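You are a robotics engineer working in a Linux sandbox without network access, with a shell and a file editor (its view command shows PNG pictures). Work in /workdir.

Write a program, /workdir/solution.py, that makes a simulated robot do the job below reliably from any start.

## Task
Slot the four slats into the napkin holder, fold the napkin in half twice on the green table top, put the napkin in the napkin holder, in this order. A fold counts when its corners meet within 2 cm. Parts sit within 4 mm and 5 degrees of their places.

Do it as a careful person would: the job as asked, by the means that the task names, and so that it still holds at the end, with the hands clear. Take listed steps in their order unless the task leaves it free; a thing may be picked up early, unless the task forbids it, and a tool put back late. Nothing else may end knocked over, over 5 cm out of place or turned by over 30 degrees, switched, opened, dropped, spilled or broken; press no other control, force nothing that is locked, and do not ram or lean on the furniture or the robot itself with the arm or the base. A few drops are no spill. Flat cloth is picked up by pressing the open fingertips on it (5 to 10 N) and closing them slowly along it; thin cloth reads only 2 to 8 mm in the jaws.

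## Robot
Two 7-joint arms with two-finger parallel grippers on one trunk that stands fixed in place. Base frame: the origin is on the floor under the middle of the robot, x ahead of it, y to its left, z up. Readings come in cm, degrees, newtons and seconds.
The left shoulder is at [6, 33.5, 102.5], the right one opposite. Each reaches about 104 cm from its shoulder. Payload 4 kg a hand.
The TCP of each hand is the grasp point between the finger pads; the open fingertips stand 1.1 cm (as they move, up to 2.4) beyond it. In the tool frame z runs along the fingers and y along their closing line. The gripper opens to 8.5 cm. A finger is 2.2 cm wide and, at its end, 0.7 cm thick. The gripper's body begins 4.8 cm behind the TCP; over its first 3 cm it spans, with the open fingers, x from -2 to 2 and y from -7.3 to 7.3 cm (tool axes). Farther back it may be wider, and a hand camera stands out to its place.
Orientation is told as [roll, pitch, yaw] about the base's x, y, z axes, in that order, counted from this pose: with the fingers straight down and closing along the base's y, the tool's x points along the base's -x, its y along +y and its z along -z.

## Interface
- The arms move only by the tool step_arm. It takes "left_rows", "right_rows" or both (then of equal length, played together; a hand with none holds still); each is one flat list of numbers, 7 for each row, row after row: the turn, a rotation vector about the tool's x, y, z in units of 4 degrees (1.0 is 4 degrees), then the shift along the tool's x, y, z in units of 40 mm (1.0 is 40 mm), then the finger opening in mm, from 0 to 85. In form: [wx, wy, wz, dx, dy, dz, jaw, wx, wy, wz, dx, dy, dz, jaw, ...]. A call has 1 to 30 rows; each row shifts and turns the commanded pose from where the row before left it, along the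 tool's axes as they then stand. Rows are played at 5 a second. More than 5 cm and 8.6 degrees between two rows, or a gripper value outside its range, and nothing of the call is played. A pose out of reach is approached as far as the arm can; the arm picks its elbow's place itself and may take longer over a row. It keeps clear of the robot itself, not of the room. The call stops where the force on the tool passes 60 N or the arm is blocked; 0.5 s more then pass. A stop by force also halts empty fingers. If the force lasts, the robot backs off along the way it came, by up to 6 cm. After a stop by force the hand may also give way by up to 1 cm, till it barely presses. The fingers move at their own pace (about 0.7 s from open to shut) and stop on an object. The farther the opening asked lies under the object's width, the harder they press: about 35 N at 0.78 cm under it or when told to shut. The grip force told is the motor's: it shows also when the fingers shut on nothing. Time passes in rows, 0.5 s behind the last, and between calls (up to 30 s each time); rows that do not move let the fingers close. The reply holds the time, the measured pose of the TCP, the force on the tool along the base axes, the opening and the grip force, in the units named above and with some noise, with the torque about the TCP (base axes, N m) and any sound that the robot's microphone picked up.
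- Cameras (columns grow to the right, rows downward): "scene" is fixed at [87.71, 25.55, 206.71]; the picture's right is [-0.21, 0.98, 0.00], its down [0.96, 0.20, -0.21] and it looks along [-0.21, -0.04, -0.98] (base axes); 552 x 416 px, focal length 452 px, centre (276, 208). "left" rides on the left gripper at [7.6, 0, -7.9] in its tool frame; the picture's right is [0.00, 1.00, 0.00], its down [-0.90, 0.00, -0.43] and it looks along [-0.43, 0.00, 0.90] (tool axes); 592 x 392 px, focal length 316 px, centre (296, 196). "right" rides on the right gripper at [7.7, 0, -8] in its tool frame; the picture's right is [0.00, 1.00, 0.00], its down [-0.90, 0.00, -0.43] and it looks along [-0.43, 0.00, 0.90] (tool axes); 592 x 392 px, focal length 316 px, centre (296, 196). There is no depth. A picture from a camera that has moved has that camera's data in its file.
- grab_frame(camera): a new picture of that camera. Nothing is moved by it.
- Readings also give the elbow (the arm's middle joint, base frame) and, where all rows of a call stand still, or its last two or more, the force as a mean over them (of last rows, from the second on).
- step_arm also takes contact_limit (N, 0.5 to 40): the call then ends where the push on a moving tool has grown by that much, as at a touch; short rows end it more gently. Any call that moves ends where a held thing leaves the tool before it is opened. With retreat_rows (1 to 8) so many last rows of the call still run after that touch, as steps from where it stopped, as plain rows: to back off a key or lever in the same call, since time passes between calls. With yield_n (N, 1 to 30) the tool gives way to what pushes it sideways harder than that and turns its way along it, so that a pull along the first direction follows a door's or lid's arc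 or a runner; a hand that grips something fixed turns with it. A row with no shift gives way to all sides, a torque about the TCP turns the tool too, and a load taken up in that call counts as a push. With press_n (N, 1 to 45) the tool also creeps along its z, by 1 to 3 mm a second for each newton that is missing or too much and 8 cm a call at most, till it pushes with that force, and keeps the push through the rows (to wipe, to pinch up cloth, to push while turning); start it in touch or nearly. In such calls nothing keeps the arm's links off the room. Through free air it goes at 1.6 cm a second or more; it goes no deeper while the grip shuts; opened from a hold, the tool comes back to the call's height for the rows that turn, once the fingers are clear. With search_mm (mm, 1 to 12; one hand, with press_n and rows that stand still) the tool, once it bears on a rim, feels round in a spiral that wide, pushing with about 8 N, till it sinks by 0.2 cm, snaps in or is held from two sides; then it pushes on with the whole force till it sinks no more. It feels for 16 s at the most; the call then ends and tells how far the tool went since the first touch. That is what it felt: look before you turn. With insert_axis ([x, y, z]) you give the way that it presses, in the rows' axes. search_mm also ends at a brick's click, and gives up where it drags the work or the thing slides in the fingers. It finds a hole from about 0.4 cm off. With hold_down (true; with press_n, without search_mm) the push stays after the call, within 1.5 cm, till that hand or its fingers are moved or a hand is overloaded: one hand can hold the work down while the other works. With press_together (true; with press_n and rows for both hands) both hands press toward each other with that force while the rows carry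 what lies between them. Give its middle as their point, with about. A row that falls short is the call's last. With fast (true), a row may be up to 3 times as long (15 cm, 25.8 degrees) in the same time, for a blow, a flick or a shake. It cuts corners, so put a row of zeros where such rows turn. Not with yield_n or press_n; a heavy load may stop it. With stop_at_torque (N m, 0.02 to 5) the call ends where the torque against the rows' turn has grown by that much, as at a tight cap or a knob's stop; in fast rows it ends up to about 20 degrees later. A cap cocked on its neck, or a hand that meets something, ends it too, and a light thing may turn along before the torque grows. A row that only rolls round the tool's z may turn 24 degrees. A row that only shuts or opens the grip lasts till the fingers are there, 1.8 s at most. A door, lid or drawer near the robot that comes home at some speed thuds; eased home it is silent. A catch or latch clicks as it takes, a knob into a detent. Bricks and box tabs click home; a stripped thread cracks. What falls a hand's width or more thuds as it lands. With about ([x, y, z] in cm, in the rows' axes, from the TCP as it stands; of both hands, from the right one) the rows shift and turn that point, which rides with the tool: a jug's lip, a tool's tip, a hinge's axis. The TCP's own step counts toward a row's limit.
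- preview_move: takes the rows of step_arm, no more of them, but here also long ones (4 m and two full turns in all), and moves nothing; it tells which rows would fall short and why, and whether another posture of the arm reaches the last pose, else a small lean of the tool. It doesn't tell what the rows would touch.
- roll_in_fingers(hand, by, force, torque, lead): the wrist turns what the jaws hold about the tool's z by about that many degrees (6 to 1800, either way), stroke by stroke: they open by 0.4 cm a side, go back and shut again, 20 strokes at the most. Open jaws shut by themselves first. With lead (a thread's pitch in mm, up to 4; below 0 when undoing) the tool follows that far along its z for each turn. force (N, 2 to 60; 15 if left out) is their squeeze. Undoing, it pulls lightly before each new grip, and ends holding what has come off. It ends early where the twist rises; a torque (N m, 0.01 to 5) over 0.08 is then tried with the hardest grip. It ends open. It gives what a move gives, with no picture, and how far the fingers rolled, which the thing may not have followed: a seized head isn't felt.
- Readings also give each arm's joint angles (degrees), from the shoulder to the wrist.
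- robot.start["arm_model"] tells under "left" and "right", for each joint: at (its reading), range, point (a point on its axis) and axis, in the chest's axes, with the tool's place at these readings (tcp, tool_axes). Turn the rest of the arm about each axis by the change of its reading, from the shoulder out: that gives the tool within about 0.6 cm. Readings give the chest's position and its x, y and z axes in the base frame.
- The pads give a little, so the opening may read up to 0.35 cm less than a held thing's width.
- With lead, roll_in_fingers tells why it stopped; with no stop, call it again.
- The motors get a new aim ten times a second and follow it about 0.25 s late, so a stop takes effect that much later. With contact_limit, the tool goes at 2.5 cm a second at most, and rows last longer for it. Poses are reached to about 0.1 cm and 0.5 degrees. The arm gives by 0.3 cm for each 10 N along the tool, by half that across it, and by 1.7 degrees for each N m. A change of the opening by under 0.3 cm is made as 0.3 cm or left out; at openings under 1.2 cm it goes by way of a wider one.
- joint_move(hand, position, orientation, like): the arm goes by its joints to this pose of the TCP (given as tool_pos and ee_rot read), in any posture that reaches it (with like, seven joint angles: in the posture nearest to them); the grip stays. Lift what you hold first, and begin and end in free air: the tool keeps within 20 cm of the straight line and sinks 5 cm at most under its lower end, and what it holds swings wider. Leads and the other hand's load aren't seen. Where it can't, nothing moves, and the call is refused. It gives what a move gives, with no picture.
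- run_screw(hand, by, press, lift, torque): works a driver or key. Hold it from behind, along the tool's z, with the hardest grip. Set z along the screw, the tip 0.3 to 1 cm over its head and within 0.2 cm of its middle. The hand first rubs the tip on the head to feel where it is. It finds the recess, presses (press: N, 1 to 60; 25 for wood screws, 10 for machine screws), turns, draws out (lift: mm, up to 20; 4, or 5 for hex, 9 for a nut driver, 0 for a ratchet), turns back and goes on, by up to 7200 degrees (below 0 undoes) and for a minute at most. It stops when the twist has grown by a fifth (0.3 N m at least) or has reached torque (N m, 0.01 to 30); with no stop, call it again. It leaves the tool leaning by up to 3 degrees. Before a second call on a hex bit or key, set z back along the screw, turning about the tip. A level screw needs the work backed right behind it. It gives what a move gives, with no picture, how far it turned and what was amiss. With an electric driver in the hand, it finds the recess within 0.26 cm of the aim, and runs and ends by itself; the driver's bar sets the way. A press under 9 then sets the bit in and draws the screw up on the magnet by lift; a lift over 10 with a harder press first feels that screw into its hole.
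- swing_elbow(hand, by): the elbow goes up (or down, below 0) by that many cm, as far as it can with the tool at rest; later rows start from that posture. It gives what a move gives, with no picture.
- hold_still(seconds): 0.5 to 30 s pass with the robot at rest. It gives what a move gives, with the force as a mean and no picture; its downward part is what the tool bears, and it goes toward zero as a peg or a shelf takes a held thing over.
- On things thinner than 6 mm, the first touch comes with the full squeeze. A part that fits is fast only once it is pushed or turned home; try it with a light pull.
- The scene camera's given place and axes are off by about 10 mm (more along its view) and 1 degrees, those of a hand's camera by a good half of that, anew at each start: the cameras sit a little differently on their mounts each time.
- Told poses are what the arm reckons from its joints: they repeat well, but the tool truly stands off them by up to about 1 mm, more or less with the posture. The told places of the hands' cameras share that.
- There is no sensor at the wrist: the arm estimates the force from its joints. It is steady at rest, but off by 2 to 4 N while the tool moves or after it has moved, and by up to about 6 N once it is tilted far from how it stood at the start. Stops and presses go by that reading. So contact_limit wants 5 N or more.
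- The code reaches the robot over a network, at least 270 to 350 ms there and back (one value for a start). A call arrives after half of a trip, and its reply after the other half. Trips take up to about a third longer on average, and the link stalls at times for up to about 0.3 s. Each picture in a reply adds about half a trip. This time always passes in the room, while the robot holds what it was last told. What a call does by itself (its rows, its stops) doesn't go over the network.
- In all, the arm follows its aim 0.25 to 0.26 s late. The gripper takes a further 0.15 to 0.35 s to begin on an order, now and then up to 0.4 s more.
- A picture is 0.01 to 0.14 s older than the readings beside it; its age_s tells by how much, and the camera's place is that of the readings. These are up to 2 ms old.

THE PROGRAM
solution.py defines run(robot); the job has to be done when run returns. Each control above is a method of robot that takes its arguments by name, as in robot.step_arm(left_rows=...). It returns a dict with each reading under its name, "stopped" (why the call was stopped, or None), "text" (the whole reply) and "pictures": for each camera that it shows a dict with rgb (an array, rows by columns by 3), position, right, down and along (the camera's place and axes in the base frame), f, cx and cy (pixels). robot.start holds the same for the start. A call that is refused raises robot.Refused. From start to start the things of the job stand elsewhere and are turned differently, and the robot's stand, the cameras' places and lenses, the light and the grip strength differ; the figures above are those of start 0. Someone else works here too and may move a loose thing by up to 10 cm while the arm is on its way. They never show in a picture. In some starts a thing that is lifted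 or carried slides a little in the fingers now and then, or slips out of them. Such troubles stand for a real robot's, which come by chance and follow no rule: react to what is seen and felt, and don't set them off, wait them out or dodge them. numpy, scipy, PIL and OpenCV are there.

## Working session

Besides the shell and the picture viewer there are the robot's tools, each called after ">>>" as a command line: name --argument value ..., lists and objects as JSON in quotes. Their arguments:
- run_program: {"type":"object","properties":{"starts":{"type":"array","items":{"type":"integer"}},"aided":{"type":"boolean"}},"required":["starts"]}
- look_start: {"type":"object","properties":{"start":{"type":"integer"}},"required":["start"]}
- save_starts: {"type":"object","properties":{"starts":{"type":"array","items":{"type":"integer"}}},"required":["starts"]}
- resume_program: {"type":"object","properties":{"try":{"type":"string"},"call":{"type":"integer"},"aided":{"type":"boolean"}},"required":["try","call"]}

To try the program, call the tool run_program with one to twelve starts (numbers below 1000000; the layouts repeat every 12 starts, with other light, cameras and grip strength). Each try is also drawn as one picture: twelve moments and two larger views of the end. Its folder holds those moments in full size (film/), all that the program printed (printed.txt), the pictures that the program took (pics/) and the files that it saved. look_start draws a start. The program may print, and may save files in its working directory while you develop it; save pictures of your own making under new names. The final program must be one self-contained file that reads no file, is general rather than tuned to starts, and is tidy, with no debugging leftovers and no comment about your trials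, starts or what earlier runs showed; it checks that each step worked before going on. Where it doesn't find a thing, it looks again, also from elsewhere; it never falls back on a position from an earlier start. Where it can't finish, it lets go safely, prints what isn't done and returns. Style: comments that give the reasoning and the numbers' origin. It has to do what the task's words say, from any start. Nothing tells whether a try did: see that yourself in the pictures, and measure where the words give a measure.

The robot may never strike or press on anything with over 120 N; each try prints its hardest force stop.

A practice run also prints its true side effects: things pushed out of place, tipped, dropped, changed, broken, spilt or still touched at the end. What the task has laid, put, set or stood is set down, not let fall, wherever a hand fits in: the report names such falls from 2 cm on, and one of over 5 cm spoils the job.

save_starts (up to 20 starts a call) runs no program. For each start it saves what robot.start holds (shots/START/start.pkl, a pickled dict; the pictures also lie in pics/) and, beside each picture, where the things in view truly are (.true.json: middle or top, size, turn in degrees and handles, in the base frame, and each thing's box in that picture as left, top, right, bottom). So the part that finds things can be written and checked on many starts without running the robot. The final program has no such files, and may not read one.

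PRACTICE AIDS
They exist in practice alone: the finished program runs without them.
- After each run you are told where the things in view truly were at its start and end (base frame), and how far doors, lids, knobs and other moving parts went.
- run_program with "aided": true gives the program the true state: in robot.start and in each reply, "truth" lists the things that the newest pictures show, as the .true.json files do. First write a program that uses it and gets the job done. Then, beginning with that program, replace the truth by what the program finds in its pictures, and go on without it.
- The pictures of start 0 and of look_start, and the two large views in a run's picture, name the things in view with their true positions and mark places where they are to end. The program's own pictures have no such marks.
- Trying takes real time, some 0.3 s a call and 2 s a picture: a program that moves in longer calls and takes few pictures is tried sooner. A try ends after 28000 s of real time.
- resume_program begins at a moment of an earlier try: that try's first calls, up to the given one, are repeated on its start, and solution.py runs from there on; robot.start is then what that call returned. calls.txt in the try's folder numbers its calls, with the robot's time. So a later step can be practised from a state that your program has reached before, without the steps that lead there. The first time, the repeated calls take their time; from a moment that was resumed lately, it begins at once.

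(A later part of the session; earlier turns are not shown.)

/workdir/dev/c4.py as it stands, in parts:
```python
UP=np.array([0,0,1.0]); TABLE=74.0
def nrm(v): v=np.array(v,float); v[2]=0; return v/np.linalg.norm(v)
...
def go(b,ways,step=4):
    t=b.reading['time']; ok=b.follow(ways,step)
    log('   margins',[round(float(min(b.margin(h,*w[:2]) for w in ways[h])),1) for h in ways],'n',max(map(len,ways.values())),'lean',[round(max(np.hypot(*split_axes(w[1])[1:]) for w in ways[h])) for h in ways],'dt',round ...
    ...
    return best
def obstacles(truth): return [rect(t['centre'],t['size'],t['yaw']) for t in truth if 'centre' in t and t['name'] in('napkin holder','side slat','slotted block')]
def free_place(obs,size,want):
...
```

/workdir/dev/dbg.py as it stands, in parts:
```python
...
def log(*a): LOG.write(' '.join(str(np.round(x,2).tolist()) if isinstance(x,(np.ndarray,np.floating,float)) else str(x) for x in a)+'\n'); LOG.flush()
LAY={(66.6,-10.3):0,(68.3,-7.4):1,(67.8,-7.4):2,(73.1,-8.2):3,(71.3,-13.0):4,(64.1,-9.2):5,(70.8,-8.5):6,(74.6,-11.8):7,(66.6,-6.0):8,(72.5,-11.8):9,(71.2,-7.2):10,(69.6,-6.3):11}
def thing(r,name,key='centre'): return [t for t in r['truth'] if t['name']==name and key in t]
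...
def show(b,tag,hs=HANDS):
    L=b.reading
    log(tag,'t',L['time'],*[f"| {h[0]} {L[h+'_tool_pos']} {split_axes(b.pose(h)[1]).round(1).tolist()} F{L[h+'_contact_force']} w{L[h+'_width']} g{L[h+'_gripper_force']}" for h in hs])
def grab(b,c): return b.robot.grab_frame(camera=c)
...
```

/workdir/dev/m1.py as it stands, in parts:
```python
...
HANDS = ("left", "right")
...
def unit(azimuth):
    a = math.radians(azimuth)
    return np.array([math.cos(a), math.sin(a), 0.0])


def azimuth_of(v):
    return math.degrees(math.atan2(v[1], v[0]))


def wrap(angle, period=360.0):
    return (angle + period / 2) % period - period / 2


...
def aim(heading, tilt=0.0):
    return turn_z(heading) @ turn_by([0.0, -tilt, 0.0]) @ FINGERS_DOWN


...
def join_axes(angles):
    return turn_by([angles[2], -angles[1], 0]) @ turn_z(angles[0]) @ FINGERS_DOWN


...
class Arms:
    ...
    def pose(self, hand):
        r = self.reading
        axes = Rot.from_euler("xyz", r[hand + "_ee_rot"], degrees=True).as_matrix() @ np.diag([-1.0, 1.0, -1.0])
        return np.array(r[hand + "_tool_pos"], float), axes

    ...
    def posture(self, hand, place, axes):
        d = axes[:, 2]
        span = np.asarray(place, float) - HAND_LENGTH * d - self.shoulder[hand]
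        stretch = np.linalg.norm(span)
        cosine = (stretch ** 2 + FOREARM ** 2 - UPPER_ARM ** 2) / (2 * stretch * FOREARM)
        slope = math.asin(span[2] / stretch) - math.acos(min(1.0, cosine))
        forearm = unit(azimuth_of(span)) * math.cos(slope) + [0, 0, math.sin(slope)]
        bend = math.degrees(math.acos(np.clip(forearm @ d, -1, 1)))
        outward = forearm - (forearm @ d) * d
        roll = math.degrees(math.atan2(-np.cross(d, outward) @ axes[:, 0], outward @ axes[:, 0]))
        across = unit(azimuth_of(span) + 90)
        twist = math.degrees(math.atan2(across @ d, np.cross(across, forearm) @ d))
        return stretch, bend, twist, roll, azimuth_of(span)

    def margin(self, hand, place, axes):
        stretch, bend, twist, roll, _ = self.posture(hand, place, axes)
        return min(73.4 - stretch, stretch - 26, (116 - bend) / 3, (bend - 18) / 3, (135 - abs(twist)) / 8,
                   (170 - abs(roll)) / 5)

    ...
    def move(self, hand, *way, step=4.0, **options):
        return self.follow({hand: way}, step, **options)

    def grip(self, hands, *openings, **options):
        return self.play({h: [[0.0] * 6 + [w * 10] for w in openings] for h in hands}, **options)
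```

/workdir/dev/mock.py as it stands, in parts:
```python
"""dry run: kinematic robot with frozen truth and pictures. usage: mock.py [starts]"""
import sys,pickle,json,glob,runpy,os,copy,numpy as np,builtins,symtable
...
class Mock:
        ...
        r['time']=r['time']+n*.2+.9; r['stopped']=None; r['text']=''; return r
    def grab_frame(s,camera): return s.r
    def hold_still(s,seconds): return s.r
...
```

View /workdir/z.png

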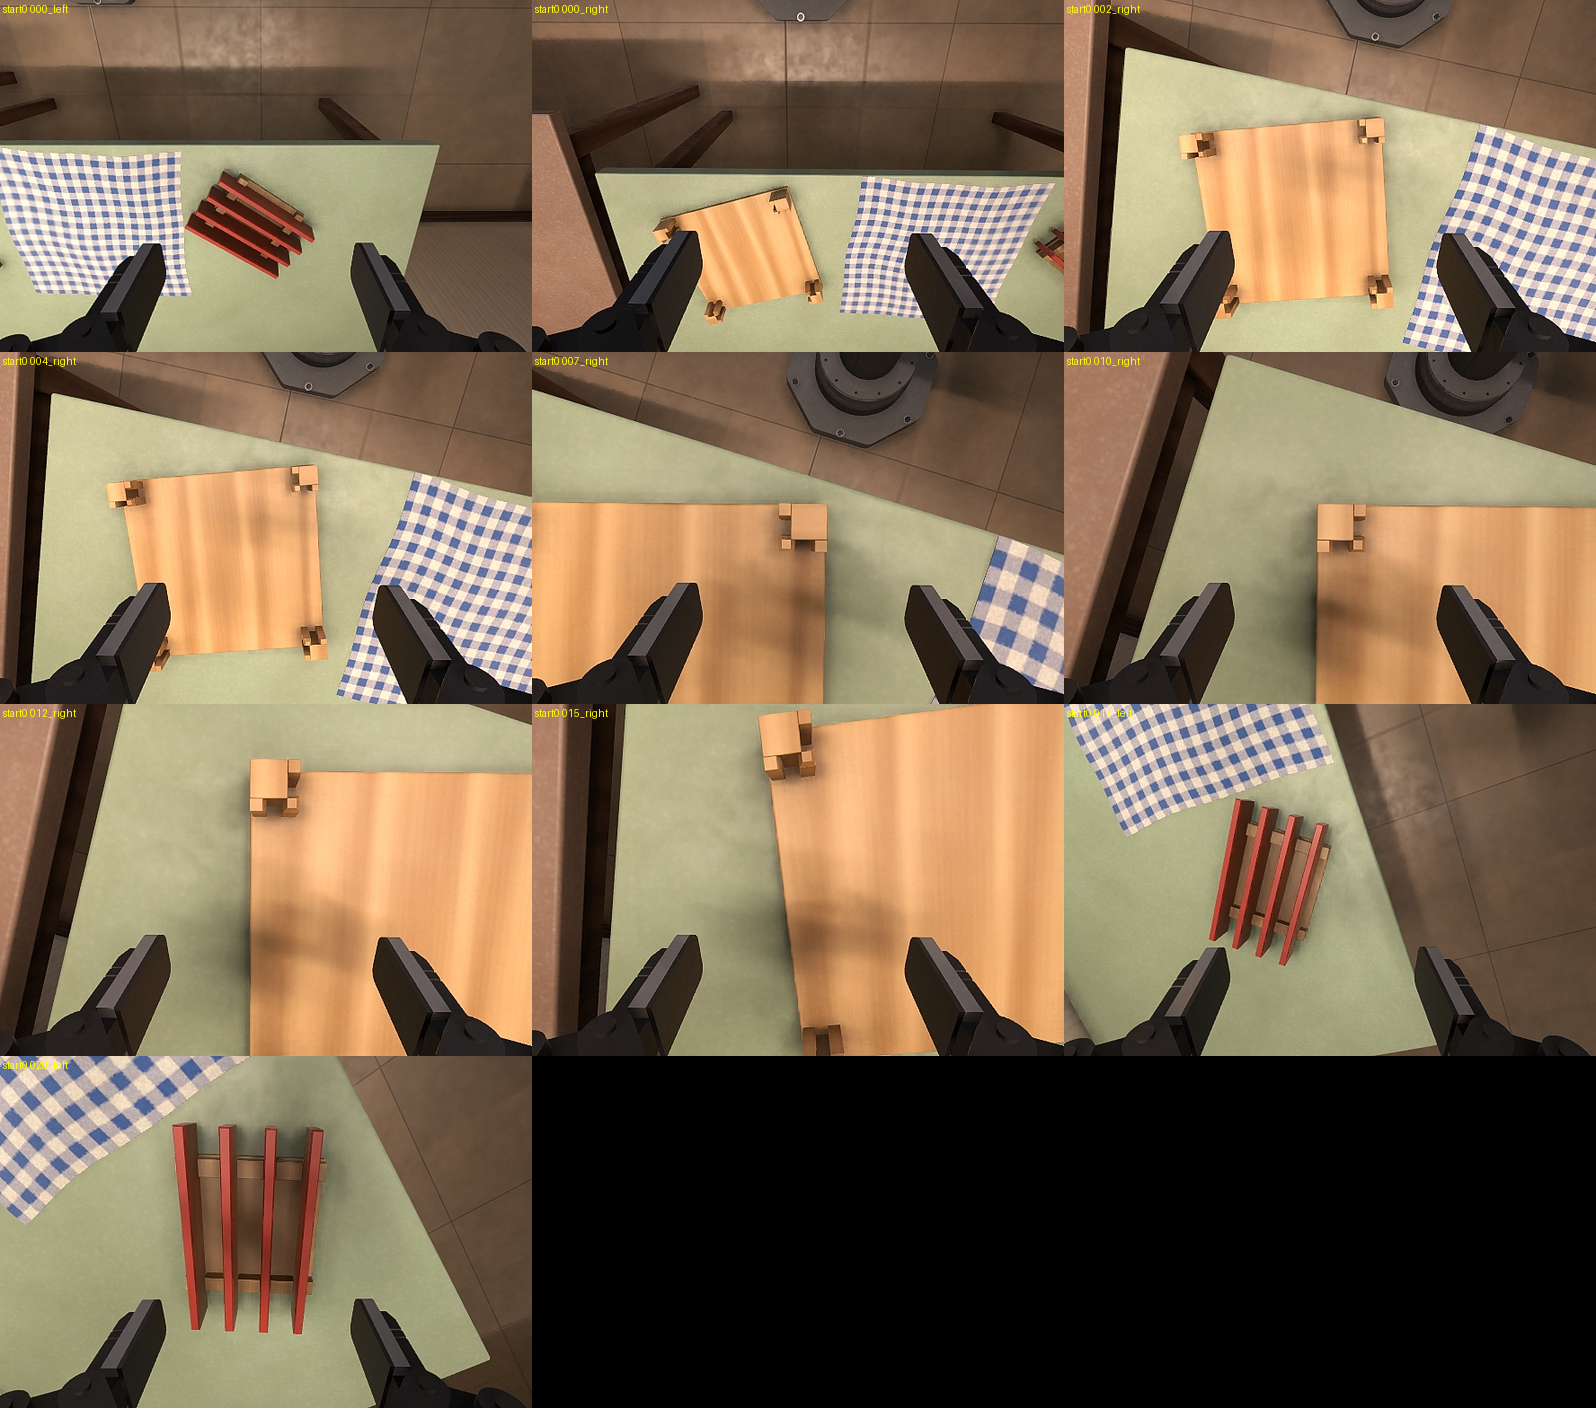

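```bash
cd /workdir; sed -i 's/math.acos(min(1.0, cosine))/math.acos(np.clip(cosine, -1, 1))/' dev/m1.py
cat > dev/e16.py <<'EOF'
SHOTS=[]
CAM=np.array([[.9029,0,-.43],[0,1,0],[.43,0,.9029]]); MOUNT=np.array([7.65,0,-7.95])
def shot(b,c,tag):
    r=grab(b,c); p=r['pictures'][c]
    SHOTS.append(dict(tag=tag,cam=c,pic=p,pose={h:(r[h+'_tool_pos'],r[h+'_ee_rot'],r[h+'_width']) for h in HANDS},truth=r['truth'],time=r['time']))
    p=dict(p); p['rgb']=cv2.imencode('.png',p['rgb'])[1]; SHOTS[-1]['pic']=p
    pickle.dump(SHOTS,open('shots.pkl','wb')); return r
def view(b,h,target,dist,heading,least=0):
    d=nrm(np.asarray(target)-b.shoulder[h]); best=None
    for s in sorted(np.arange(-30,56,2.0),key=lambda s:abs(s-least)):
        c=join_axes([heading,s*d[0],s*d[1]]); R=c@CAM.T; p=target-c[:,2]*dist-R@MOUNT; m=b.margin(h,p,R)
        if m>=1.5: return p,R,8.5
        if best is None or m>best[0]: best=m,(p,R,8.5)
    return best[1]
def grip_offset(t):
    a=math.radians(t); ahead=7.65*math.cos(a)-7.95*math.sin(a); up=7.65*math.sin(a)+7.95*math.cos(a)+grip_dz(t)
    return max(-4,9.65+.7-ahead-up*math.tan(a+math.radians(4.5)))
def grip_dz(t): return 2.42*math.cos(math.radians(t))+1.1*math.sin(math.radians(t))-2.1
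def grip_pose(top,heading,t,rise=0): return top+unit(heading)*grip_offset(t)+UP*(grip_dz(t)+rise),aim(heading,t)
def best_heading(b,h,top,yaw,t):
    return max((min(b.margin(h,*grip_pose(top,yaw+s,t,z)) for z in (0,6)),yaw+s) for s in (0,180))
def plan(b,h,places,most):
    for t in range(16,most+1,2):
        m=[best_heading(b,h,*p,t) for p in places]
        if min(x[0] for x in m)>=.8: return t,[x[1] for x in m]
def park(b,h): go(b,{h:[([38,(52 if h=='left' else -42),102],aim(180,0) if abs(b.posture(h,*b.pose(h))[3])>90 and 0 else aim(90 if h=='left' else -90),8.5)]})
def truth(b,tag):
    r=shot(b,'scene',tag); H=thing(r,'napkin holder')[0]
    log('   truth',tag,H['centre'],H['yaw'],[(s['centre'],s['yaw'],s['tilt']) for s in thing(r,'side slat')]); return r
def slot(H,k): return np.array([*H['centre'][:2],79.0])+unit(H['yaw']+90*k)*10.55,H['yaw']+90*k+90
def take(b,h,top,head,t):
    go(b,{h:[(*grip_pose(top,head,t,9),3)]}); shot(b,h,'over')
    go(b,{h:[(*grip_pose(top,head,t,4),2.6)]}); shot(b,h,'near')
    b.move(h,(*grip_pose(top,head,t,0),2.6),step=1,contact_limit=10); show(b,'down',[h])
    b.grip([h],1.8,1.2,0,0); show(b,'shut',[h]); shot(b,h,'gripped')
    b.move(h,grip_pose(top,head,t,2),grip_pose(top,head,t,7),step=1.5); show(b,'lifted',[h]); shot(b,h,'lifted')
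def put(b,h,k,head,t,H):
    top,yaw=slot(H,k); head=yaw+wrap(head-yaw,360)//1*0+(180 if abs(wrap(head-yaw))>90 else 0)
    go(b,{h:[grip_pose(top,head,t,6.5)]}); show(b,'over',[h]); shot(b,h,'hover')
    H=thing(truth(b,'hover'),'napkin holder')[0]; top,yaw=slot(H,k); head=yaw+(180 if abs(wrap(head-yaw))>90 else 0)
    go(b,{h:[grip_pose(top,head,t,6.5),grip_pose(top,head,t,4.0)]},2); shot(b,h,'low')
    b.move(h,grip_pose(top,head,t,-.5),step=.5,contact_limit=8); show(b,'in',[h]); log('   dz',b.pose(h)[0]-grip_pose(top,head,t,0)[0])
    b.grip([h],1.6,2.4,2.4); p,R=b.pose(h)
    b.move(h,(p+UP*4,R),(p+UP*9,R,5),step=2); shot(b,h,'done'); return H
def run(robot):
    b=Arms(robot); H=thing(robot.start,'napkin holder')[0]; hc=np.array([*H['centre'][:2],75])
    log('variant',LAY.get(tuple(H['centre'][:2]))); shot(b,'scene','start')
    for h in ('right','left'):
        az=azimuth_of(hc-b.shoulder[h]); s=1 if b.posture(h,*b.pose(h))[3]>0 else -1
        for rel,dist in ((140,40),(60,33),(-20,42),(-100,33)):
            go(b,{h:[view(b,h,hc,dist,az+s*rel)]}); shot(b,h,'cal')
        if h=='right': park(b,h)
    r=truth(b,'cal'); H=thing(r,'napkin holder')[0]; todo=[0,1,2,3]
    for n in range(4):
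        S=[s for s in thing(r,'side slat') if np.linalg.norm(np.array(s['centre'][:2])-H['centre'][:2])>20]
        if not S: break
        s=min(S,key=lambda s:s['centre'][0]); src=(np.array(s['centre'])+UP*2,s['yaw'])
        plans={k:plan(b,'left',[src,slot(H,k)],34) for k in todo}
        far=[k for k in todo if not plans[k] and plan(b,'right',[slot(H,k)],54)]
        k=far[0] if far else max(todo,key=lambda k:slot(H,k)[0][0]); via=None
        if far:
            via=min((j for j in todo if plans[j] and plan(b,'right',[slot(H,j),slot(H,k)],54)),key=lambda j:plans[j][0]+plan(b,'right',[slot(H,j),slot(H,k)],54)[0])
        first=via if far else k
        t,heads=plan(b,'left',[src,slot(H,first)],54); log('slat',n,'slot',k,'via',via,'tilt',t,heads)
        go(b,{'left':[view(b,'left',src[0],24,heads[0])]}); shot(b,'left','rack')
        r=truth(b,'rack'); s=min(thing(r,'side slat'),key=lambda q:np.linalg.norm(np.array(q['centre'])-s['centre']))
        head=s['yaw']+(180 if abs(wrap(heads[0]-s['yaw']))>90 else 0)
        take(b,'left',np.array(s['centre'])+UP*2,head,t)
        H=put(b,'left',first,heads[1],t,H)
        if far:
            go(b,{'left':[([52,42,96],aim(90),8.5)]})
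            t,heads=plan(b,'right',[slot(H,via),slot(H,k)],56); log('  right tilt',t,heads)
            take(b,'right',slot(H,via)[0],heads[0],t); H=put(b,'right',k,heads[1],t,H)
            go(b,{'right':[([48,-22,98],aim(-30),8.5)]}); park(b,'right')
        todo.remove(k); r=truth(b,'after'); H=thing(r,'napkin holder')[0]
    go(b,{'left':[view(b,'left',hc,32,0)]}); shot(b,'left','end')
EOF
cat dev/m1.py dev/dbg.py dev/c4.py dev/e16.py > solution.py; sed -i 's/\[:14\])/[:0])/' dev/mock.py
for s in 0 2 7 9; do python3 dev/mock.py $s; grep -E "^slat|right tilt|margins.*\[\[|margins \[(-|0\.[0-7])" /tmp/mock/log.txt | cut -c1-170; done; grep margins /tmp/mock/log.txt | head -10
```

```text
0 ok 68 calls 172 s []
slat 0 slot 1 via 0 tilt 16 [54.0, -73.0]
  right tilt 16 [-73.0, 17.0]
slat 1 slot 2 via None tilt 28 [-126.0, 287.0]
   margins [0.1] n 1 lean [28] dt 1.3 ('l', [60.0, 57.0, 88.0], [73.0, 116.0, -13.0, -152.0, 29.0])
slat 2 slot 3 via None tilt 16 [54.0, 377.0]
slat 3 slot 0 via None tilt 16 [54.0, -73.0]
2 ok 68 calls 170 s []
slat 0 slot 3 via 0 tilt 16 [58.0, 359.0]
  right tilt 38 [359.0, 449.0]
slat 1 slot 0 via None tilt 16 [58.0, 359.0]
slat 2 slot 2 via None tilt 24 [58.0, 359.0]
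slat 3 slot 1 via None tilt 16 [58.0, 269.0]
7 ok 68 calls 177 s []
slat 0 slot 3 via 1 tilt 16 [83.0, 255.0]
  right tilt 46 [435.0, 435.0]
slat 1 slot 0 via None tilt 18 [83.0, 345.0]
slat 2 slot 2 via None tilt 32 [83.0, 345.0]
slat 3 slot 1 via None tilt 16 [83.0, 255.0]
9 ok 70 calls 182 s []
slat 0 slot 1 via 0 tilt 16 [106.0, -72.0]
  right tilt 16 [108.0, 18.0]
slat 1 slot 2 via None tilt 44 [106.0, 288.0]
slat 2 slot 3 via None tilt 16 [106.0, 378.0]
slat 3 slot 0 via None tilt 16 [106.0, -72.0]
   margins [2.9] n 1 lean [16] dt 2.7
   margins [6.1] n 1 lean [25] dt 3.5
   margins [10.2] n 1 lean [25] dt 3.9
   margins [1.8] n 1 lean [25] dt 3.7
   margins [15.8] n 1 lean [0] dt 3.3
   margins [3.2] n 1 lean [19] dt 3.5
   margins [1.6] n 1 lean [29] dt 3.3
   margins [3.1] n 1 lean [27] dt 3.9
   margins [2.3] n 1 lean [29] dt 3.7
   margins [12.3] n 1 lean [25] dt 9.4
```

>>> run_program --starts '[12,13,14,15,16,17,18,19,20,21,22,23]' --aided true

```text
start 12: the program crashed; ended at 0 s after 1 calls; force stops 0; side effects: none; picture: runs/016_start12/film.png
truly, at the start (base frame, cm): napkin holder middle [66.6, -10.3, 76.1], turned -163.0 degrees; side slat middle [60.1, 56.7, 76.6], turned -126.0 degrees; side slat middle [62.8, 54.7, 76.6], turned -126.0 degrees; side slat middle [65.6, 52.7, 76.6], turned -126.0 degrees; side slat middle [68.3, 50.7, 76.6], turned -126.0 degrees; napkin middle [67.0, 25.1, 74.0], its own corners [[51.0, 42.4, 74.1], [50.0, 10.1, 74.1], [82.2, 8.5, 74.1], [83.2, 40.8, 74.1]], 100% lying open; green table top top [79.8, 25.0, 74.0], turned -90.0 degrees; napkin holder top [66.6, -10.3, 75.0], turned -163.0 degrees; slotted block middle [64.2, 53.7, 74.9], turned -126.0 degrees
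truly, at the end (base frame, cm): napkin holder middle [66.6, -10.3, 76.1], turned -163.0 degrees; side slat middle [60.1, 56.7, 76.6], turned -126.0 degrees; side slat middle [62.8, 54.7, 76.6], turned -126.0 degrees; side slat middle [65.6, 52.7, 76.6], turned -126.0 degrees; side slat middle [68.3, 50.7, 76.6], turned -126.0 degrees; napkin middle [67.0, 25.1, 74.0], its own corners [[51.0, 42.4, 74.1], [50.0, 10.1, 74.1], [82.2, 8.5, 74.1], [83.2, 40.8, 74.1]], 100% lying open; green table top top [79.8, 25.0, 74.0], turned -90.0 degrees; napkin holder top [66.6, -10.3, 75.0], turned -163.0 degrees; slotted block middle [64.2, 53.7, 74.9], turned -126.0 degrees
Traceback (most recent call last):
  File "solution.py", line 268, in run
    log('variant',LAY.get(tuple(H['centre'][:2]))); shot(b,'scene','start')
                                                    ~~~~^^^^^^^^^^^^^^^^^^^
  File "solution.py", line 226, in shot
    SHOTS.append(dict(tag=tag,cam=c,pic=p,pose={h:(r[h+'_tool_pos'],r[h+'_ee_rot'],r[h+'_width']) for h in HANDS},truth=r['truth'],time=r['time']))
                                                   ~^^^^^^^^^^^^^^^
KeyError: 'left_tool_pos'

start 13: the program crashed; ended at 1 s after 1 calls; force stops 0; side effects: none; picture: runs/016_start13/film.png
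truly, at the start (base frame, cm): napkin holder middle [68.3, -7.4, 76.1], turned 18.0 degrees; side slat middle [57.0, 60.3, 76.6], turned -104.0 degrees; side slat middle [60.3, 59.5, 76.6], turned -104.0 degrees; side slat middle [63.6, 58.7, 76.6], turned -104.0 degrees; side slat middle [66.9, 57.9, 76.6], turned -104.0 degrees; napkin middle [74.6, 28.8, 74.0], its own corners [[58.4, 45.9, 74.1], [57.7, 13.6, 74.1], [90.0, 12.3, 74.1], [90.6, 44.6, 74.1]], 100% lying open; green table top top [79.8, 30.0, 74.0], turned -90.0 degrees; napkin holder top [68.3, -7.4, 75.0], turned 18.0 degrees; slotted block middle [62.0, 59.1, 74.9], turned -104.0 degrees
truly, at the end (base frame, cm): napkin holder middle [68.3, -7.4, 76.1], turned 18.0 degrees; side slat middle [57.0, 60.3, 76.6], turned -104.0 degrees; side slat middle [60.3, 59.5, 76.6], turned -104.0 degrees; side slat middle [63.6, 58.7, 76.6], turned -104.0 degrees; side slat middle [66.9, 57.9, 76.6], turned -104.0 degrees; napkin middle [74.6, 28.8, 74.0], its own corners [[58.4, 45.9, 74.1], [57.7, 13.6, 74.1], [90.0, 12.3, 74.1], [90.6, 44.6, 74.1]], 100% lying open; green table top top [79.8, 30.0, 74.0], turned -90.0 degrees; napkin holder top [68.3, -7.4, 75.0], turned 18.0 degrees; slotted block middle [62.0, 59.1, 74.9], turned -104.0 degrees
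Traceback (most recent call last):
  File "solution.py", line 268, in run
    log('variant',LAY.get(tuple(H['centre'][:2]))); shot(b,'scene','start')
                                                    ~~~~^^^^^^^^^^^^^^^^^^^
  File "solution.py", line 226, in shot
    SHOTS.append(dict(tag=tag,cam=c,pic=p,pose={h:(r[h+'_tool_pos'],r[h+'_ee_rot'],r[h+'_width']) for h in HANDS},truth=r['truth'],time=r['time']))
                                                   ~^^^^^^^^^^^^^^^
KeyError: 'left_tool_pos'

start 14: the program crashed; ended at 1 s after 1 calls; force stops 0; side effects: none; picture: runs/016_start14/film.png
truly, at the start (base frame, cm): napkin holder middle [67.8, -7.5, 76.1], turned 89.0 degrees; side slat middle [63.6, 58.1, 76.6], turned -122.0 degrees; side slat middle [66.5, 56.3, 76.6], turned -122.0 degrees; side slat middle [69.4, 54.5, 76.6], turned -122.0 degrees; side slat middle [72.3, 52.7, 76.6], turned -122.0 degrees; napkin middle [76.3, 25.7, 74.0], its own corners [[60.7, 43.4, 74.1], [58.9, 11.1, 74.1], [91.1, 8.7, 74.1], [92.9, 41.0, 74.1]], 100% lying open; green table top top [79.8, 25.0, 74.0], turned -90.0 degrees; napkin holder top [67.8, -7.5, 75.0], turned 89.0 degrees; slotted block middle [68.0, 55.4, 74.9], turned -122.0 degrees
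truly, at the end (base frame, cm): napkin holder middle [67.8, -7.5, 76.1], turned 89.0 degrees; side slat middle [63.6, 58.1, 76.6], turned -122.0 degrees; side slat middle [66.5, 56.3, 76.6], turned -122.0 degrees; side slat middle [69.4, 54.5, 76.6], turned -122.0 degrees; side slat middle [72.3, 52.7, 76.6], turned -122.0 degrees; napkin middle [76.3, 25.7, 74.0], its own corners [[60.7, 43.4, 74.1], [58.9, 11.1, 74.1], [91.1, 8.7, 74.1], [92.9, 41.0, 74.1]], 100% lying open; green table top top [79.8, 25.0, 74.0], turned -90.0 degrees; napkin holder top [67.8, -7.5, 75.0], turned 89.0 degrees; slotted block middle [68.0, 55.4, 74.9], turned -122.0 degrees
Traceback (most recent call last):
  File "solution.py", line 268, in run
    log('variant',LAY.get(tuple(H['centre'][:2]))); shot(b,'scene','start')
                                                    ~~~~^^^^^^^^^^^^^^^^^^^
  File "solution.py", line 226, in shot
    SHOTS.append(dict(tag=tag,cam=c,pic=p,pose={h:(r[h+'_tool_pos'],r[h+'_ee_rot'],r[h+'_width']) for h in HANDS},truth=r['truth'],time=r['time']))
                                                   ~^^^^^^^^^^^^^^^
KeyError: 'left_tool_pos'

start 15: the program crashed; ended at 1 s after 1 calls; force stops 0; side effects: none; picture: runs/016_start15/film.png
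truly, at the start (base frame, cm): napkin holder middle [73.1, -8.2, 76.1], turned 153.0 degrees; side slat middle [64.3, 61.3, 76.6], turned -123.0 degrees; side slat middle [67.1, 59.5, 76.6], turned -123.0 degrees; side slat middle [70.0, 57.6, 76.6], turned -123.0 degrees; side slat middle [72.9, 55.8, 76.6], turned -123.0 degrees; napkin middle [70.3, 25.0, 74.0], its own corners [[53.8, 41.9, 74.1], [53.6, 9.5, 74.1], [85.9, 8.7, 74.1], [86.1, 41.0, 74.1]], 100% lying open; green table top top [79.8, 25.0, 74.0], turned -90.0 degrees; napkin holder top [73.1, -8.2, 75.0], turned 153.0 degrees; slotted block middle [68.6, 58.6, 74.9], turned -123.0 degrees
truly, at the end (base frame, cm): napkin holder middle [73.1, -8.2, 76.1], turned 153.0 degrees; side slat middle [64.3, 61.3, 76.6], turned -123.0 degrees; side slat middle [67.1, 59.5, 76.6], turned -123.0 degrees; side slat middle [70.0, 57.6, 76.6], turned -123.0 degrees; side slat middle [72.9, 55.8, 76.6], turned -123.0 degrees; napkin middle [70.3, 25.0, 74.0], its own corners [[53.8, 41.9, 74.1], [53.6, 9.5, 74.1], [85.9, 8.7, 74.1], [86.1, 41.0, 74.1]], 100% lying open; green table top top [79.8, 25.0, 74.0], turned -90.0 degrees; napkin holder top [73.1, -8.2, 75.0], turned 153.0 degrees; slotted block middle [68.6, 58.6, 74.9], turned -123.0 degrees
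Traceback (most recent call last):
  File "solution.py", line 268, in run
    log('variant',LAY.get(tuple(H['centre'][:2]))); shot(b,'scene','start')
                                                    ~~~~^^^^^^^^^^^^^^^^^^^
  File "solution.py", line 226, in shot
    SHOTS.append(dict(tag=tag,cam=c,pic=p,pose={h:(r[h+'_tool_pos'],r[h+'_ee_rot'],r[h+'_width']) for h in HANDS},truth=r['truth'],time=r['time']))
                                                   ~^^^^^^^^^^^^^^^
KeyError: 'left_tool_pos'

start 16: the program crashed; ended at 1 s after 1 calls; force stops 0; side effects: none; picture: runs/016_start16/film.png
truly, at the start (base frame, cm): napkin holder middle [71.3, -13.0, 76.1], turned -146.0 degrees; side slat middle [58.3, 53.5, 76.6], turned -100.0 degrees; side slat middle [61.7, 52.9, 76.6], turned -100.0 degrees; side slat middle [65.0, 52.3, 76.6], turned -100.0 degrees; side slat middle [68.4, 51.7, 76.6], turned -100.0 degrees; napkin middle [74.4, 24.7, 74.0], its own corners [[56.8, 40.4, 74.1], [58.9, 8.2, 74.1], [91.1, 9.6, 74.1], [89.1, 41.8, 74.1]], 100% lying open; green table top top [79.8, 25.0, 74.0], turned -90.0 degrees; napkin holder top [71.3, -13.0, 75.0], turned -146.0 degrees; slotted block middle [63.3, 52.6, 74.9], turned -100.0 degrees
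truly, at the end (base frame, cm): napkin holder middle [71.3, -13.0, 76.1], turned -146.0 degrees; side slat middle [58.3, 53.5, 76.6], turned -100.0 degrees; side slat middle [61.7, 52.9, 76.6], turned -100.0 degrees; side slat middle [65.0, 52.3, 76.6], turned -100.0 degrees; side slat middle [68.4, 51.7, 76.6], turned -100.0 degrees; napkin middle [74.4, 24.7, 74.0], its own corners [[56.8, 40.4, 74.1], [58.9, 8.2, 74.1], [91.1, 9.6, 74.1], [89.1, 41.8, 74.1]], 100% lying open; green table top top [79.8, 25.0, 74.0], turned -90.0 degrees; napkin holder top [71.3, -13.0, 75.0], turned -146.0 degrees; slotted block middle [63.3, 52.6, 74.9], turned -100.0 degrees
Traceback (most recent call last):
  File "solution.py", line 268, in run
    log('variant',LAY.get(tuple(H['centre'][:2]))); shot(b,'scene','start')
                                                    ~~~~^^^^^^^^^^^^^^^^^^^
  File "solution.py", line 226, in shot
    SHOTS.append(dict(tag=tag,cam=c,pic=p,pose={h:(r[h+'_tool_pos'],r[h+'_ee_rot'],r[h+'_width']) for h in HANDS},truth=r['truth'],time=r['time']))
                                                   ~^^^^^^^^^^^^^^^
KeyError: 'left_tool_pos'

start 17: the program crashed; ended at 0 s after 1 calls; force stops 0; side effects: none; picture: runs/016_start17/film.png
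truly, at the start (base frame, cm): napkin holder middle [64.1, -9.2, 76.1], turned 2.0 degrees; side slat middle [57.2, 52.8, 76.6], turned -73.0 degrees; side slat middle [60.4, 53.8, 76.6], turned -73.0 degrees; side slat middle [63.7, 54.8, 76.6], turned -73.0 degrees; side slat middle [66.9, 55.8, 76.6], turned -73.0 degrees; napkin middle [70.3, 24.9, 74.0], its own corners [[53.8, 41.9, 74.1], [53.6, 9.5, 74.1], [85.9, 8.6, 74.1], [86.2, 41.0, 74.1]], 100% lying open; green table top top [79.8, 25.0, 74.0], turned -90.0 degrees; napkin holder top [64.1, -9.2, 75.0], turned 2.0 degrees; slotted block middle [62.1, 54.3, 74.9], turned -73.0 degrees
truly, at the end (base frame, cm): napkin holder middle [64.1, -9.2, 76.1], turned 2.0 degrees; side slat middle [57.2, 52.8, 76.6], turned -73.0 degrees; side slat middle [60.4, 53.8, 76.6], turned -73.0 degrees; side slat middle [63.7, 54.8, 76.6], turned -73.0 degrees; side slat middle [66.9, 55.8, 76.6], turned -73.0 degrees; napkin middle [70.3, 24.9, 74.0], its own corners [[53.8, 41.9, 74.1], [53.6, 9.5, 74.1], [85.9, 8.6, 74.1], [86.2, 41.0, 74.1]], 100% lying open; green table top top [79.8, 25.0, 74.0], turned -90.0 degrees; napkin holder top [64.1, -9.2, 75.0], turned 2.0 degrees; slotted block middle [62.1, 54.3, 74.9], turned -73.0 degrees
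Traceback (most recent call last):
  File "solution.py", line 268, in run
    log('variant',LAY.get(tuple(H['centre'][:2]))); shot(b,'scene','start')
                                                    ~~~~^^^^^^^^^^^^^^^^^^^
  File "solution.py", line 226, in shot
    SHOTS.append(dict(tag=tag,cam=c,pic=p,pose={h:(r[h+'_tool_pos'],r[h+'_ee_rot'],r[h+'_width']) for h in HANDS},truth=r['truth'],time=r['time']))
                                                   ~^^^^^^^^^^^^^^^
KeyError: 'left_tool_pos'

start 18: the program crashed; ended at 1 s after 1 calls; force stops 0; side effects: none; picture: runs/016_start18/film.png
truly, at the start (base frame, cm): napkin holder middle [70.8, -8.5, 76.1], turned 118.0 degrees; side slat middle [59.0, 52.8, 76.6], turned -70.0 degrees; side slat middle [62.2, 54.0, 76.6], turned -70.0 degrees; side slat middle [65.4, 55.1, 76.6], turned -70.0 degrees; side slat middle [68.6, 56.3, 76.6], turned -70.0 degrees; napkin middle [70.3, 24.9, 74.0], its own corners [[53.8, 41.9, 74.1], [53.6, 9.5, 74.1], [85.9, 8.6, 74.1], [86.2, 41.0, 74.1]], 100% lying open; green table top top [79.8, 25.0, 74.0], turned -90.0 degrees; napkin holder top [70.8, -8.5, 75.0], turned 118.0 degrees; slotted block middle [63.8, 54.5, 74.9], turned -70.0 degrees
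truly, at the end (base frame, cm): napkin holder middle [70.8, -8.5, 76.1], turned 118.0 degrees; side slat middle [59.0, 52.8, 76.6], turned -70.0 degrees; side slat middle [62.2, 54.0, 76.6], turned -70.0 degrees; side slat middle [65.4, 55.1, 76.6], turned -70.0 degrees; side slat middle [68.6, 56.3, 76.6], turned -70.0 degrees; napkin middle [70.3, 24.9, 74.0], its own corners [[53.8, 41.9, 74.1], [53.6, 9.5, 74.1], [85.9, 8.6, 74.1], [86.2, 41.0, 74.1]], 100% lying open; green table top top [79.8, 25.0, 74.0], turned -90.0 degrees; napkin holder top [70.8, -8.5, 75.0], turned 118.0 degrees; slotted block middle [63.8, 54.5, 74.9], turned -70.0 degrees
Traceback (most recent call last):
  File "solution.py", line 268, in run
    log('variant',LAY.get(tuple(H['centre'][:2]))); shot(b,'scene','start')
                                                    ~~~~^^^^^^^^^^^^^^^^^^^
  File "solution.py", line 226, in shot
    SHOTS.append(dict(tag=tag,cam=c,pic=p,pose={h:(r[h+'_tool_pos'],r[h+'_ee_rot'],r[h+'_width']) for h in HANDS},truth=r['truth'],time=r['time']))
                                                   ~^^^^^^^^^^^^^^^
KeyError: 'left_tool_pos'

start 19: the program crashed; ended at 0 s after 1 calls; force stops 0; side effects: none; picture: runs/016_start19/film.png
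truly, at the start (base frame, cm): napkin holder middle [74.7, -11.8, 76.1], turned 75.0 degrees; side slat middle [63.4, 54.6, 76.6], turned -97.0 degrees; side slat middle [66.8, 54.1, 76.6], turned -97.0 degrees; side slat middle [70.2, 53.7, 76.6], turned -97.0 degrees; side slat middle [73.5, 53.3, 76.6], turned -97.0 degrees; napkin middle [67.2, 26.1, 74.0], its own corners [[51.0, 43.3, 74.1], [50.3, 11.0, 74.1], [82.6, 9.7, 74.1], [83.2, 42.0, 74.1]], 100% lying open; green table top top [79.8, 25.0, 74.0], turned -90.0 degrees; napkin holder top [74.7, -11.8, 75.0], turned 75.0 degrees; slotted block middle [68.5, 53.9, 74.9], turned -97.0 degrees
truly, at the end (base frame, cm): napkin holder middle [74.7, -11.8, 76.1], turned 75.0 degrees; side slat middle [63.4, 54.6, 76.6], turned -97.0 degrees; side slat middle [66.8, 54.1, 76.6], turned -97.0 degrees; side slat middle [70.2, 53.7, 76.6], turned -97.0 degrees; side slat middle [73.5, 53.3, 76.6], turned -97.0 degrees; napkin middle [67.2, 26.1, 74.0], its own corners [[51.0, 43.3, 74.1], [50.3, 11.0, 74.1], [82.6, 9.7, 74.1], [83.2, 42.0, 74.1]], 100% lying open; green table top top [79.8, 25.0, 74.0], turned -90.0 degrees; napkin holder top [74.7, -11.8, 75.0], turned 75.0 degrees; slotted block middle [68.5, 53.9, 74.9], turned -97.0 degrees
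Traceback (most recent call last):
  File "solution.py", line 268, in run
    log('variant',LAY.get(tuple(H['centre'][:2]))); shot(b,'scene','start')
                                                    ~~~~^^^^^^^^^^^^^^^^^^^
  File "solution.py", line 226, in shot
    SHOTS.append(dict(tag=tag,cam=c,pic=p,pose={h:(r[h+'_tool_pos'],r[h+'_ee_rot'],r[h+'_width']) for h in HANDS},truth=r['truth'],time=r['time']))
                                                   ~^^^^^^^^^^^^^^^
KeyError: 'left_tool_pos'

start 20: the program crashed; ended at 1 s after 1 calls; force stops 0; side effects: none; picture: runs/016_start20/film.png
truly, at the start (base frame, cm): napkin holder middle [66.6, -6.0, 76.1], turned -89.0 degrees; side slat middle [64.2, 56.6, 76.6], turned -113.0 degrees; side slat middle [67.4, 55.3, 76.6], turned -113.0 degrees; side slat middle [70.5, 54.0, 76.6], turned -113.0 degrees; side slat middle [73.6, 52.7, 76.6], turned -113.0 degrees; napkin middle [74.4, 24.7, 74.0], its own corners [[57.2, 40.8, 74.1], [58.5, 8.6, 74.1], [90.8, 9.2, 74.1], [89.5, 41.5, 74.1]], 100% lying open; green table top top [79.8, 25.0, 74.0], turned -90.0 degrees; napkin holder top [66.6, -6.0, 75.0], turned -89.0 degrees; slotted block middle [68.9, 54.7, 74.9], turned -113.0 degrees
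truly, at the end (base frame, cm): napkin holder middle [66.6, -6.0, 76.1], turned -89.0 degrees; side slat middle [64.2, 56.6, 76.6], turned -113.0 degrees; side slat middle [67.4, 55.3, 76.6], turned -113.0 degrees; side slat middle [70.5, 54.0, 76.6], turned -113.0 degrees; side slat middle [73.6, 52.7, 76.6], turned -113.0 degrees; napkin middle [74.4, 24.7, 74.0], its own corners [[57.2, 40.8, 74.1], [58.5, 8.6, 74.1], [90.8, 9.2, 74.1], [89.5, 41.5, 74.1]], 100% lying open; green table top top [79.8, 25.0, 74.0], turned -90.0 degrees; napkin holder top [66.6, -6.0, 75.0], turned -89.0 degrees; slotted block middle [68.9, 54.7, 74.9], turned -113.0 degrees
Traceback (most recent call last):
  File "solution.py", line 268, in run
    log('variant',LAY.get(tuple(H['centre'][:2]))); shot(b,'scene','start')
                                                    ~~~~^^^^^^^^^^^^^^^^^^^
  File "solution.py", line 226, in shot
    SHOTS.append(dict(tag=tag,cam=c,pic=p,pose={h:(r[h+'_tool_pos'],r[h+'_ee_rot'],r[h+'_width']) for h in HANDS},truth=r['truth'],time=r['time']))
                                                   ~^^^^^^^^^^^^^^^
KeyError: 'left_tool_pos'

start 21: the program crashed; ended at 1 s after 1 calls; force stops 0; side effects: none; picture: runs/016_start21/film.png
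truly, at the start (base frame, cm): napkin holder middle [72.5, -11.8, 76.1], turned -162.0 degrees; side slat middle [57.9, 57.2, 76.6], turned -74.0 degrees; side slat middle [61.1, 58.1, 76.6], turned -74.0 degrees; side slat middle [64.4, 59.1, 76.6], turned -74.0 degrees; side slat middle [67.7, 60.0, 76.6], turned -74.0 degrees; napkin middle [70.3, 24.9, 74.0], its own corners [[53.8, 41.9, 74.1], [53.6, 9.5, 74.1], [85.9, 8.6, 74.1], [86.2, 41.0, 74.1]], 100% lying open; green table top top [79.8, 25.0, 74.0], turned -90.0 degrees; napkin holder top [72.5, -11.8, 75.0], turned -162.0 degrees; slotted block middle [62.8, 58.6, 74.9], turned -74.0 degrees
truly, at the end (base frame, cm): napkin holder middle [72.5, -11.8, 76.1], turned -162.0 degrees; side slat middle [57.9, 57.2, 76.6], turned -74.0 degrees; side slat middle [61.1, 58.1, 76.6], turned -74.0 degrees; side slat middle [64.4, 59.1, 76.6], turned -74.0 degrees; side slat middle [67.7, 60.0, 76.6], turned -74.0 degrees; napkin middle [70.3, 24.9, 74.0], its own corners [[53.8, 41.9, 74.1], [53.6, 9.5, 74.1], [85.9, 8.6, 74.1], [86.2, 41.0, 74.1]], 100% lying open; green table top top [79.8, 25.0, 74.0], turned -90.0 degrees; napkin holder top [72.5, -11.8, 75.0], turned -162.0 degrees; slotted block middle [62.8, 58.6, 74.9], turned -74.0 degrees
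Traceback (most recent call last):
  File "solution.py", line 268, in run
    log('variant',LAY.get(tuple(H['centre'][:2]))); shot(b,'scene','start')
                                                    ~~~~^^^^^^^^^^^^^^^^^^^
  File "solution.py", line 226, in shot
    SHOTS.append(dict(tag=tag,cam=c,pic=p,pose={h:(r[h+'_tool_pos'],r[h+'_ee_rot'],r[h+'_width']) for h in HANDS},truth=r['truth'],time=r['time']))
                                                   ~^^^^^^^^^^^^^^^
KeyError: 'left_tool_pos'

start 22: the program crashed; ended at 0 s after 1 calls; force stops 0; side effects: none; picture: runs/016_start22/film.png
truly, at the start (base frame, cm): napkin holder middle [71.2, -7.2, 76.1], turned 72.0 degrees; side slat middle [60.5, 61.6, 76.6], turned -117.0 degrees; side slat middle [63.5, 60.0, 76.6], turned -117.0 degrees; side slat middle [66.6, 58.4, 76.6], turned -117.0 degrees; side slat middle [69.6, 56.9, 76.6], turned -117.0 degrees; napkin middle [73.5, 23.0, 74.0], its own corners [[57.3, 40.1, 74.1], [56.6, 7.9, 74.1], [88.9, 6.5, 74.1], [89.6, 38.9, 74.1]], 100% lying open; green table top top [79.8, 25.0, 74.0], turned -90.0 degrees; napkin holder top [71.2, -7.2, 75.0], turned 72.0 degrees; slotted block middle [65.1, 59.2, 74.9], turned -117.0 degrees
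truly, at the end (base frame, cm): napkin holder middle [71.2, -7.2, 76.1], turned 72.0 degrees; side slat middle [60.5, 61.6, 76.6], turned -117.0 degrees; side slat middle [63.5, 60.0, 76.6], turned -117.0 degrees; side slat middle [66.6, 58.4, 76.6], turned -117.0 degrees; side slat middle [69.6, 56.9, 76.6], turned -117.0 degrees; napkin middle [73.5, 23.0, 74.0], its own corners [[57.3, 40.1, 74.1], [56.6, 7.9, 74.1], [88.9, 6.5, 74.1], [89.6, 38.9, 74.1]], 100% lying open; green table top top [79.8, 25.0, 74.0], turned -90.0 degrees; napkin holder top [71.2, -7.2, 75.0], turned 72.0 degrees; slotted block middle [65.1, 59.2, 74.9], turned -117.0 degrees
Traceback (most recent call last):
  File "solution.py", line 268, in run
    log('variant',LAY.get(tuple(H['centre'][:2]))); shot(b,'scene','start')
                                                    ~~~~^^^^^^^^^^^^^^^^^^^
  File "solution.py", line 226, in shot
    SHOTS.append(dict(tag=tag,cam=c,pic=p,pose={h:(r[h+'_tool_pos'],r[h+'_ee_rot'],r[h+'_width']) for h in HANDS},truth=r['truth'],time=r['time']))
                                                   ~^^^^^^^^^^^^^^^
KeyError: 'left_tool_pos'

start 23: the program crashed; ended at 1 s after 1 calls; force stops 0; side effects: none; picture: runs/016_start23/film.png
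truly, at the start (base frame, cm): napkin holder middle [69.6, -6.3, 76.1], turned -95.0 degrees; side slat middle [59.1, 57.8, 76.6], turned -88.0 degrees; side slat middle [62.5, 57.9, 76.6], turned -88.0 degrees; side slat middle [65.9, 58.0, 76.6], turned -88.0 degrees; side slat middle [69.3, 58.2, 76.6], turned -88.0 degrees; napkin middle [70.3, 24.9, 74.0], its own corners [[53.8, 41.9, 74.1], [53.6, 9.5, 74.1], [85.9, 8.6, 74.1], [86.2, 41.0, 74.1]], 100% lying open; green table top top [79.8, 25.0, 74.0], turned -90.0 degrees; napkin holder top [69.6, -6.3, 75.0], turned -95.0 degrees; slotted block middle [64.2, 58.0, 74.9], turned -88.0 degrees
truly, at the end (base frame, cm): napkin holder middle [69.6, -6.3, 76.1], turned -95.0 degrees; side slat middle [59.1, 57.8, 76.6], turned -88.0 degrees; side slat middle [62.5, 57.9, 76.6], turned -88.0 degrees; side slat middle [65.9, 58.0, 76.6], turned -88.0 degrees; side slat middle [69.3, 58.2, 76.6], turned -88.0 degrees; napkin middle [70.3, 24.9, 74.0], its own corners [[53.8, 41.9, 74.1], [53.6, 9.5, 74.1], [85.9, 8.6, 74.1], [86.2, 41.0, 74.1]], 100% lying open; green table top top [79.8, 25.0, 74.0], turned -90.0 degrees; napkin holder top [69.6, -6.3, 75.0], turned -95.0 degrees; slotted block middle [64.2, 58.0, 74.9], turned -88.0 degrees
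Traceback (most recent call last):
  File "solution.py", line 268, in run
    log('variant',LAY.get(tuple(H['centre'][:2]))); shot(b,'scene','start')
                                                    ~~~~^^^^^^^^^^^^^^^^^^^
  File "solution.py", line 226, in shot
    SHOTS.append(dict(tag=tag,cam=c,pic=p,pose={h:(r[h+'_tool_pos'],r[h+'_ee_rot'],r[h+'_width']) for h in HANDS},truth=r['truth'],time=r['time']))
                                                   ~^^^^^^^^^^^^^^^
KeyError: 'left_tool_pos'
```

```bash
cd /workdir; sed -i "s/pose={h:(r\[h+'_tool_pos'\],r\[h+'_ee_rot'\],r\[h+'_width'\]) for h in HANDS},truth=r\['truth'\],time=r\['time'\]/pose={h:(*b.pose(h),b.width(h)) for h in HANDS},truth=r.get('truth'),time=b.reading['time'],keys=list(r)/" dev/e16.py
sed -i "s/def grab_frame(s,camera): return s.r/def grab_frame(s,camera): return {'pictures':{camera:s.start['pictures'][camera]},'truth':s.start['truth'],'text':'','stopped':None}/" dev/mock.py
cat dev/m1.py dev/dbg.py dev/c4.py dev/e16.py > solution.py; python3 dev/mock.py 0 7; rm -rf runs/016*
```

```text
0 ok 68 calls 172 s []
7 ok 68 calls 177 s []
```

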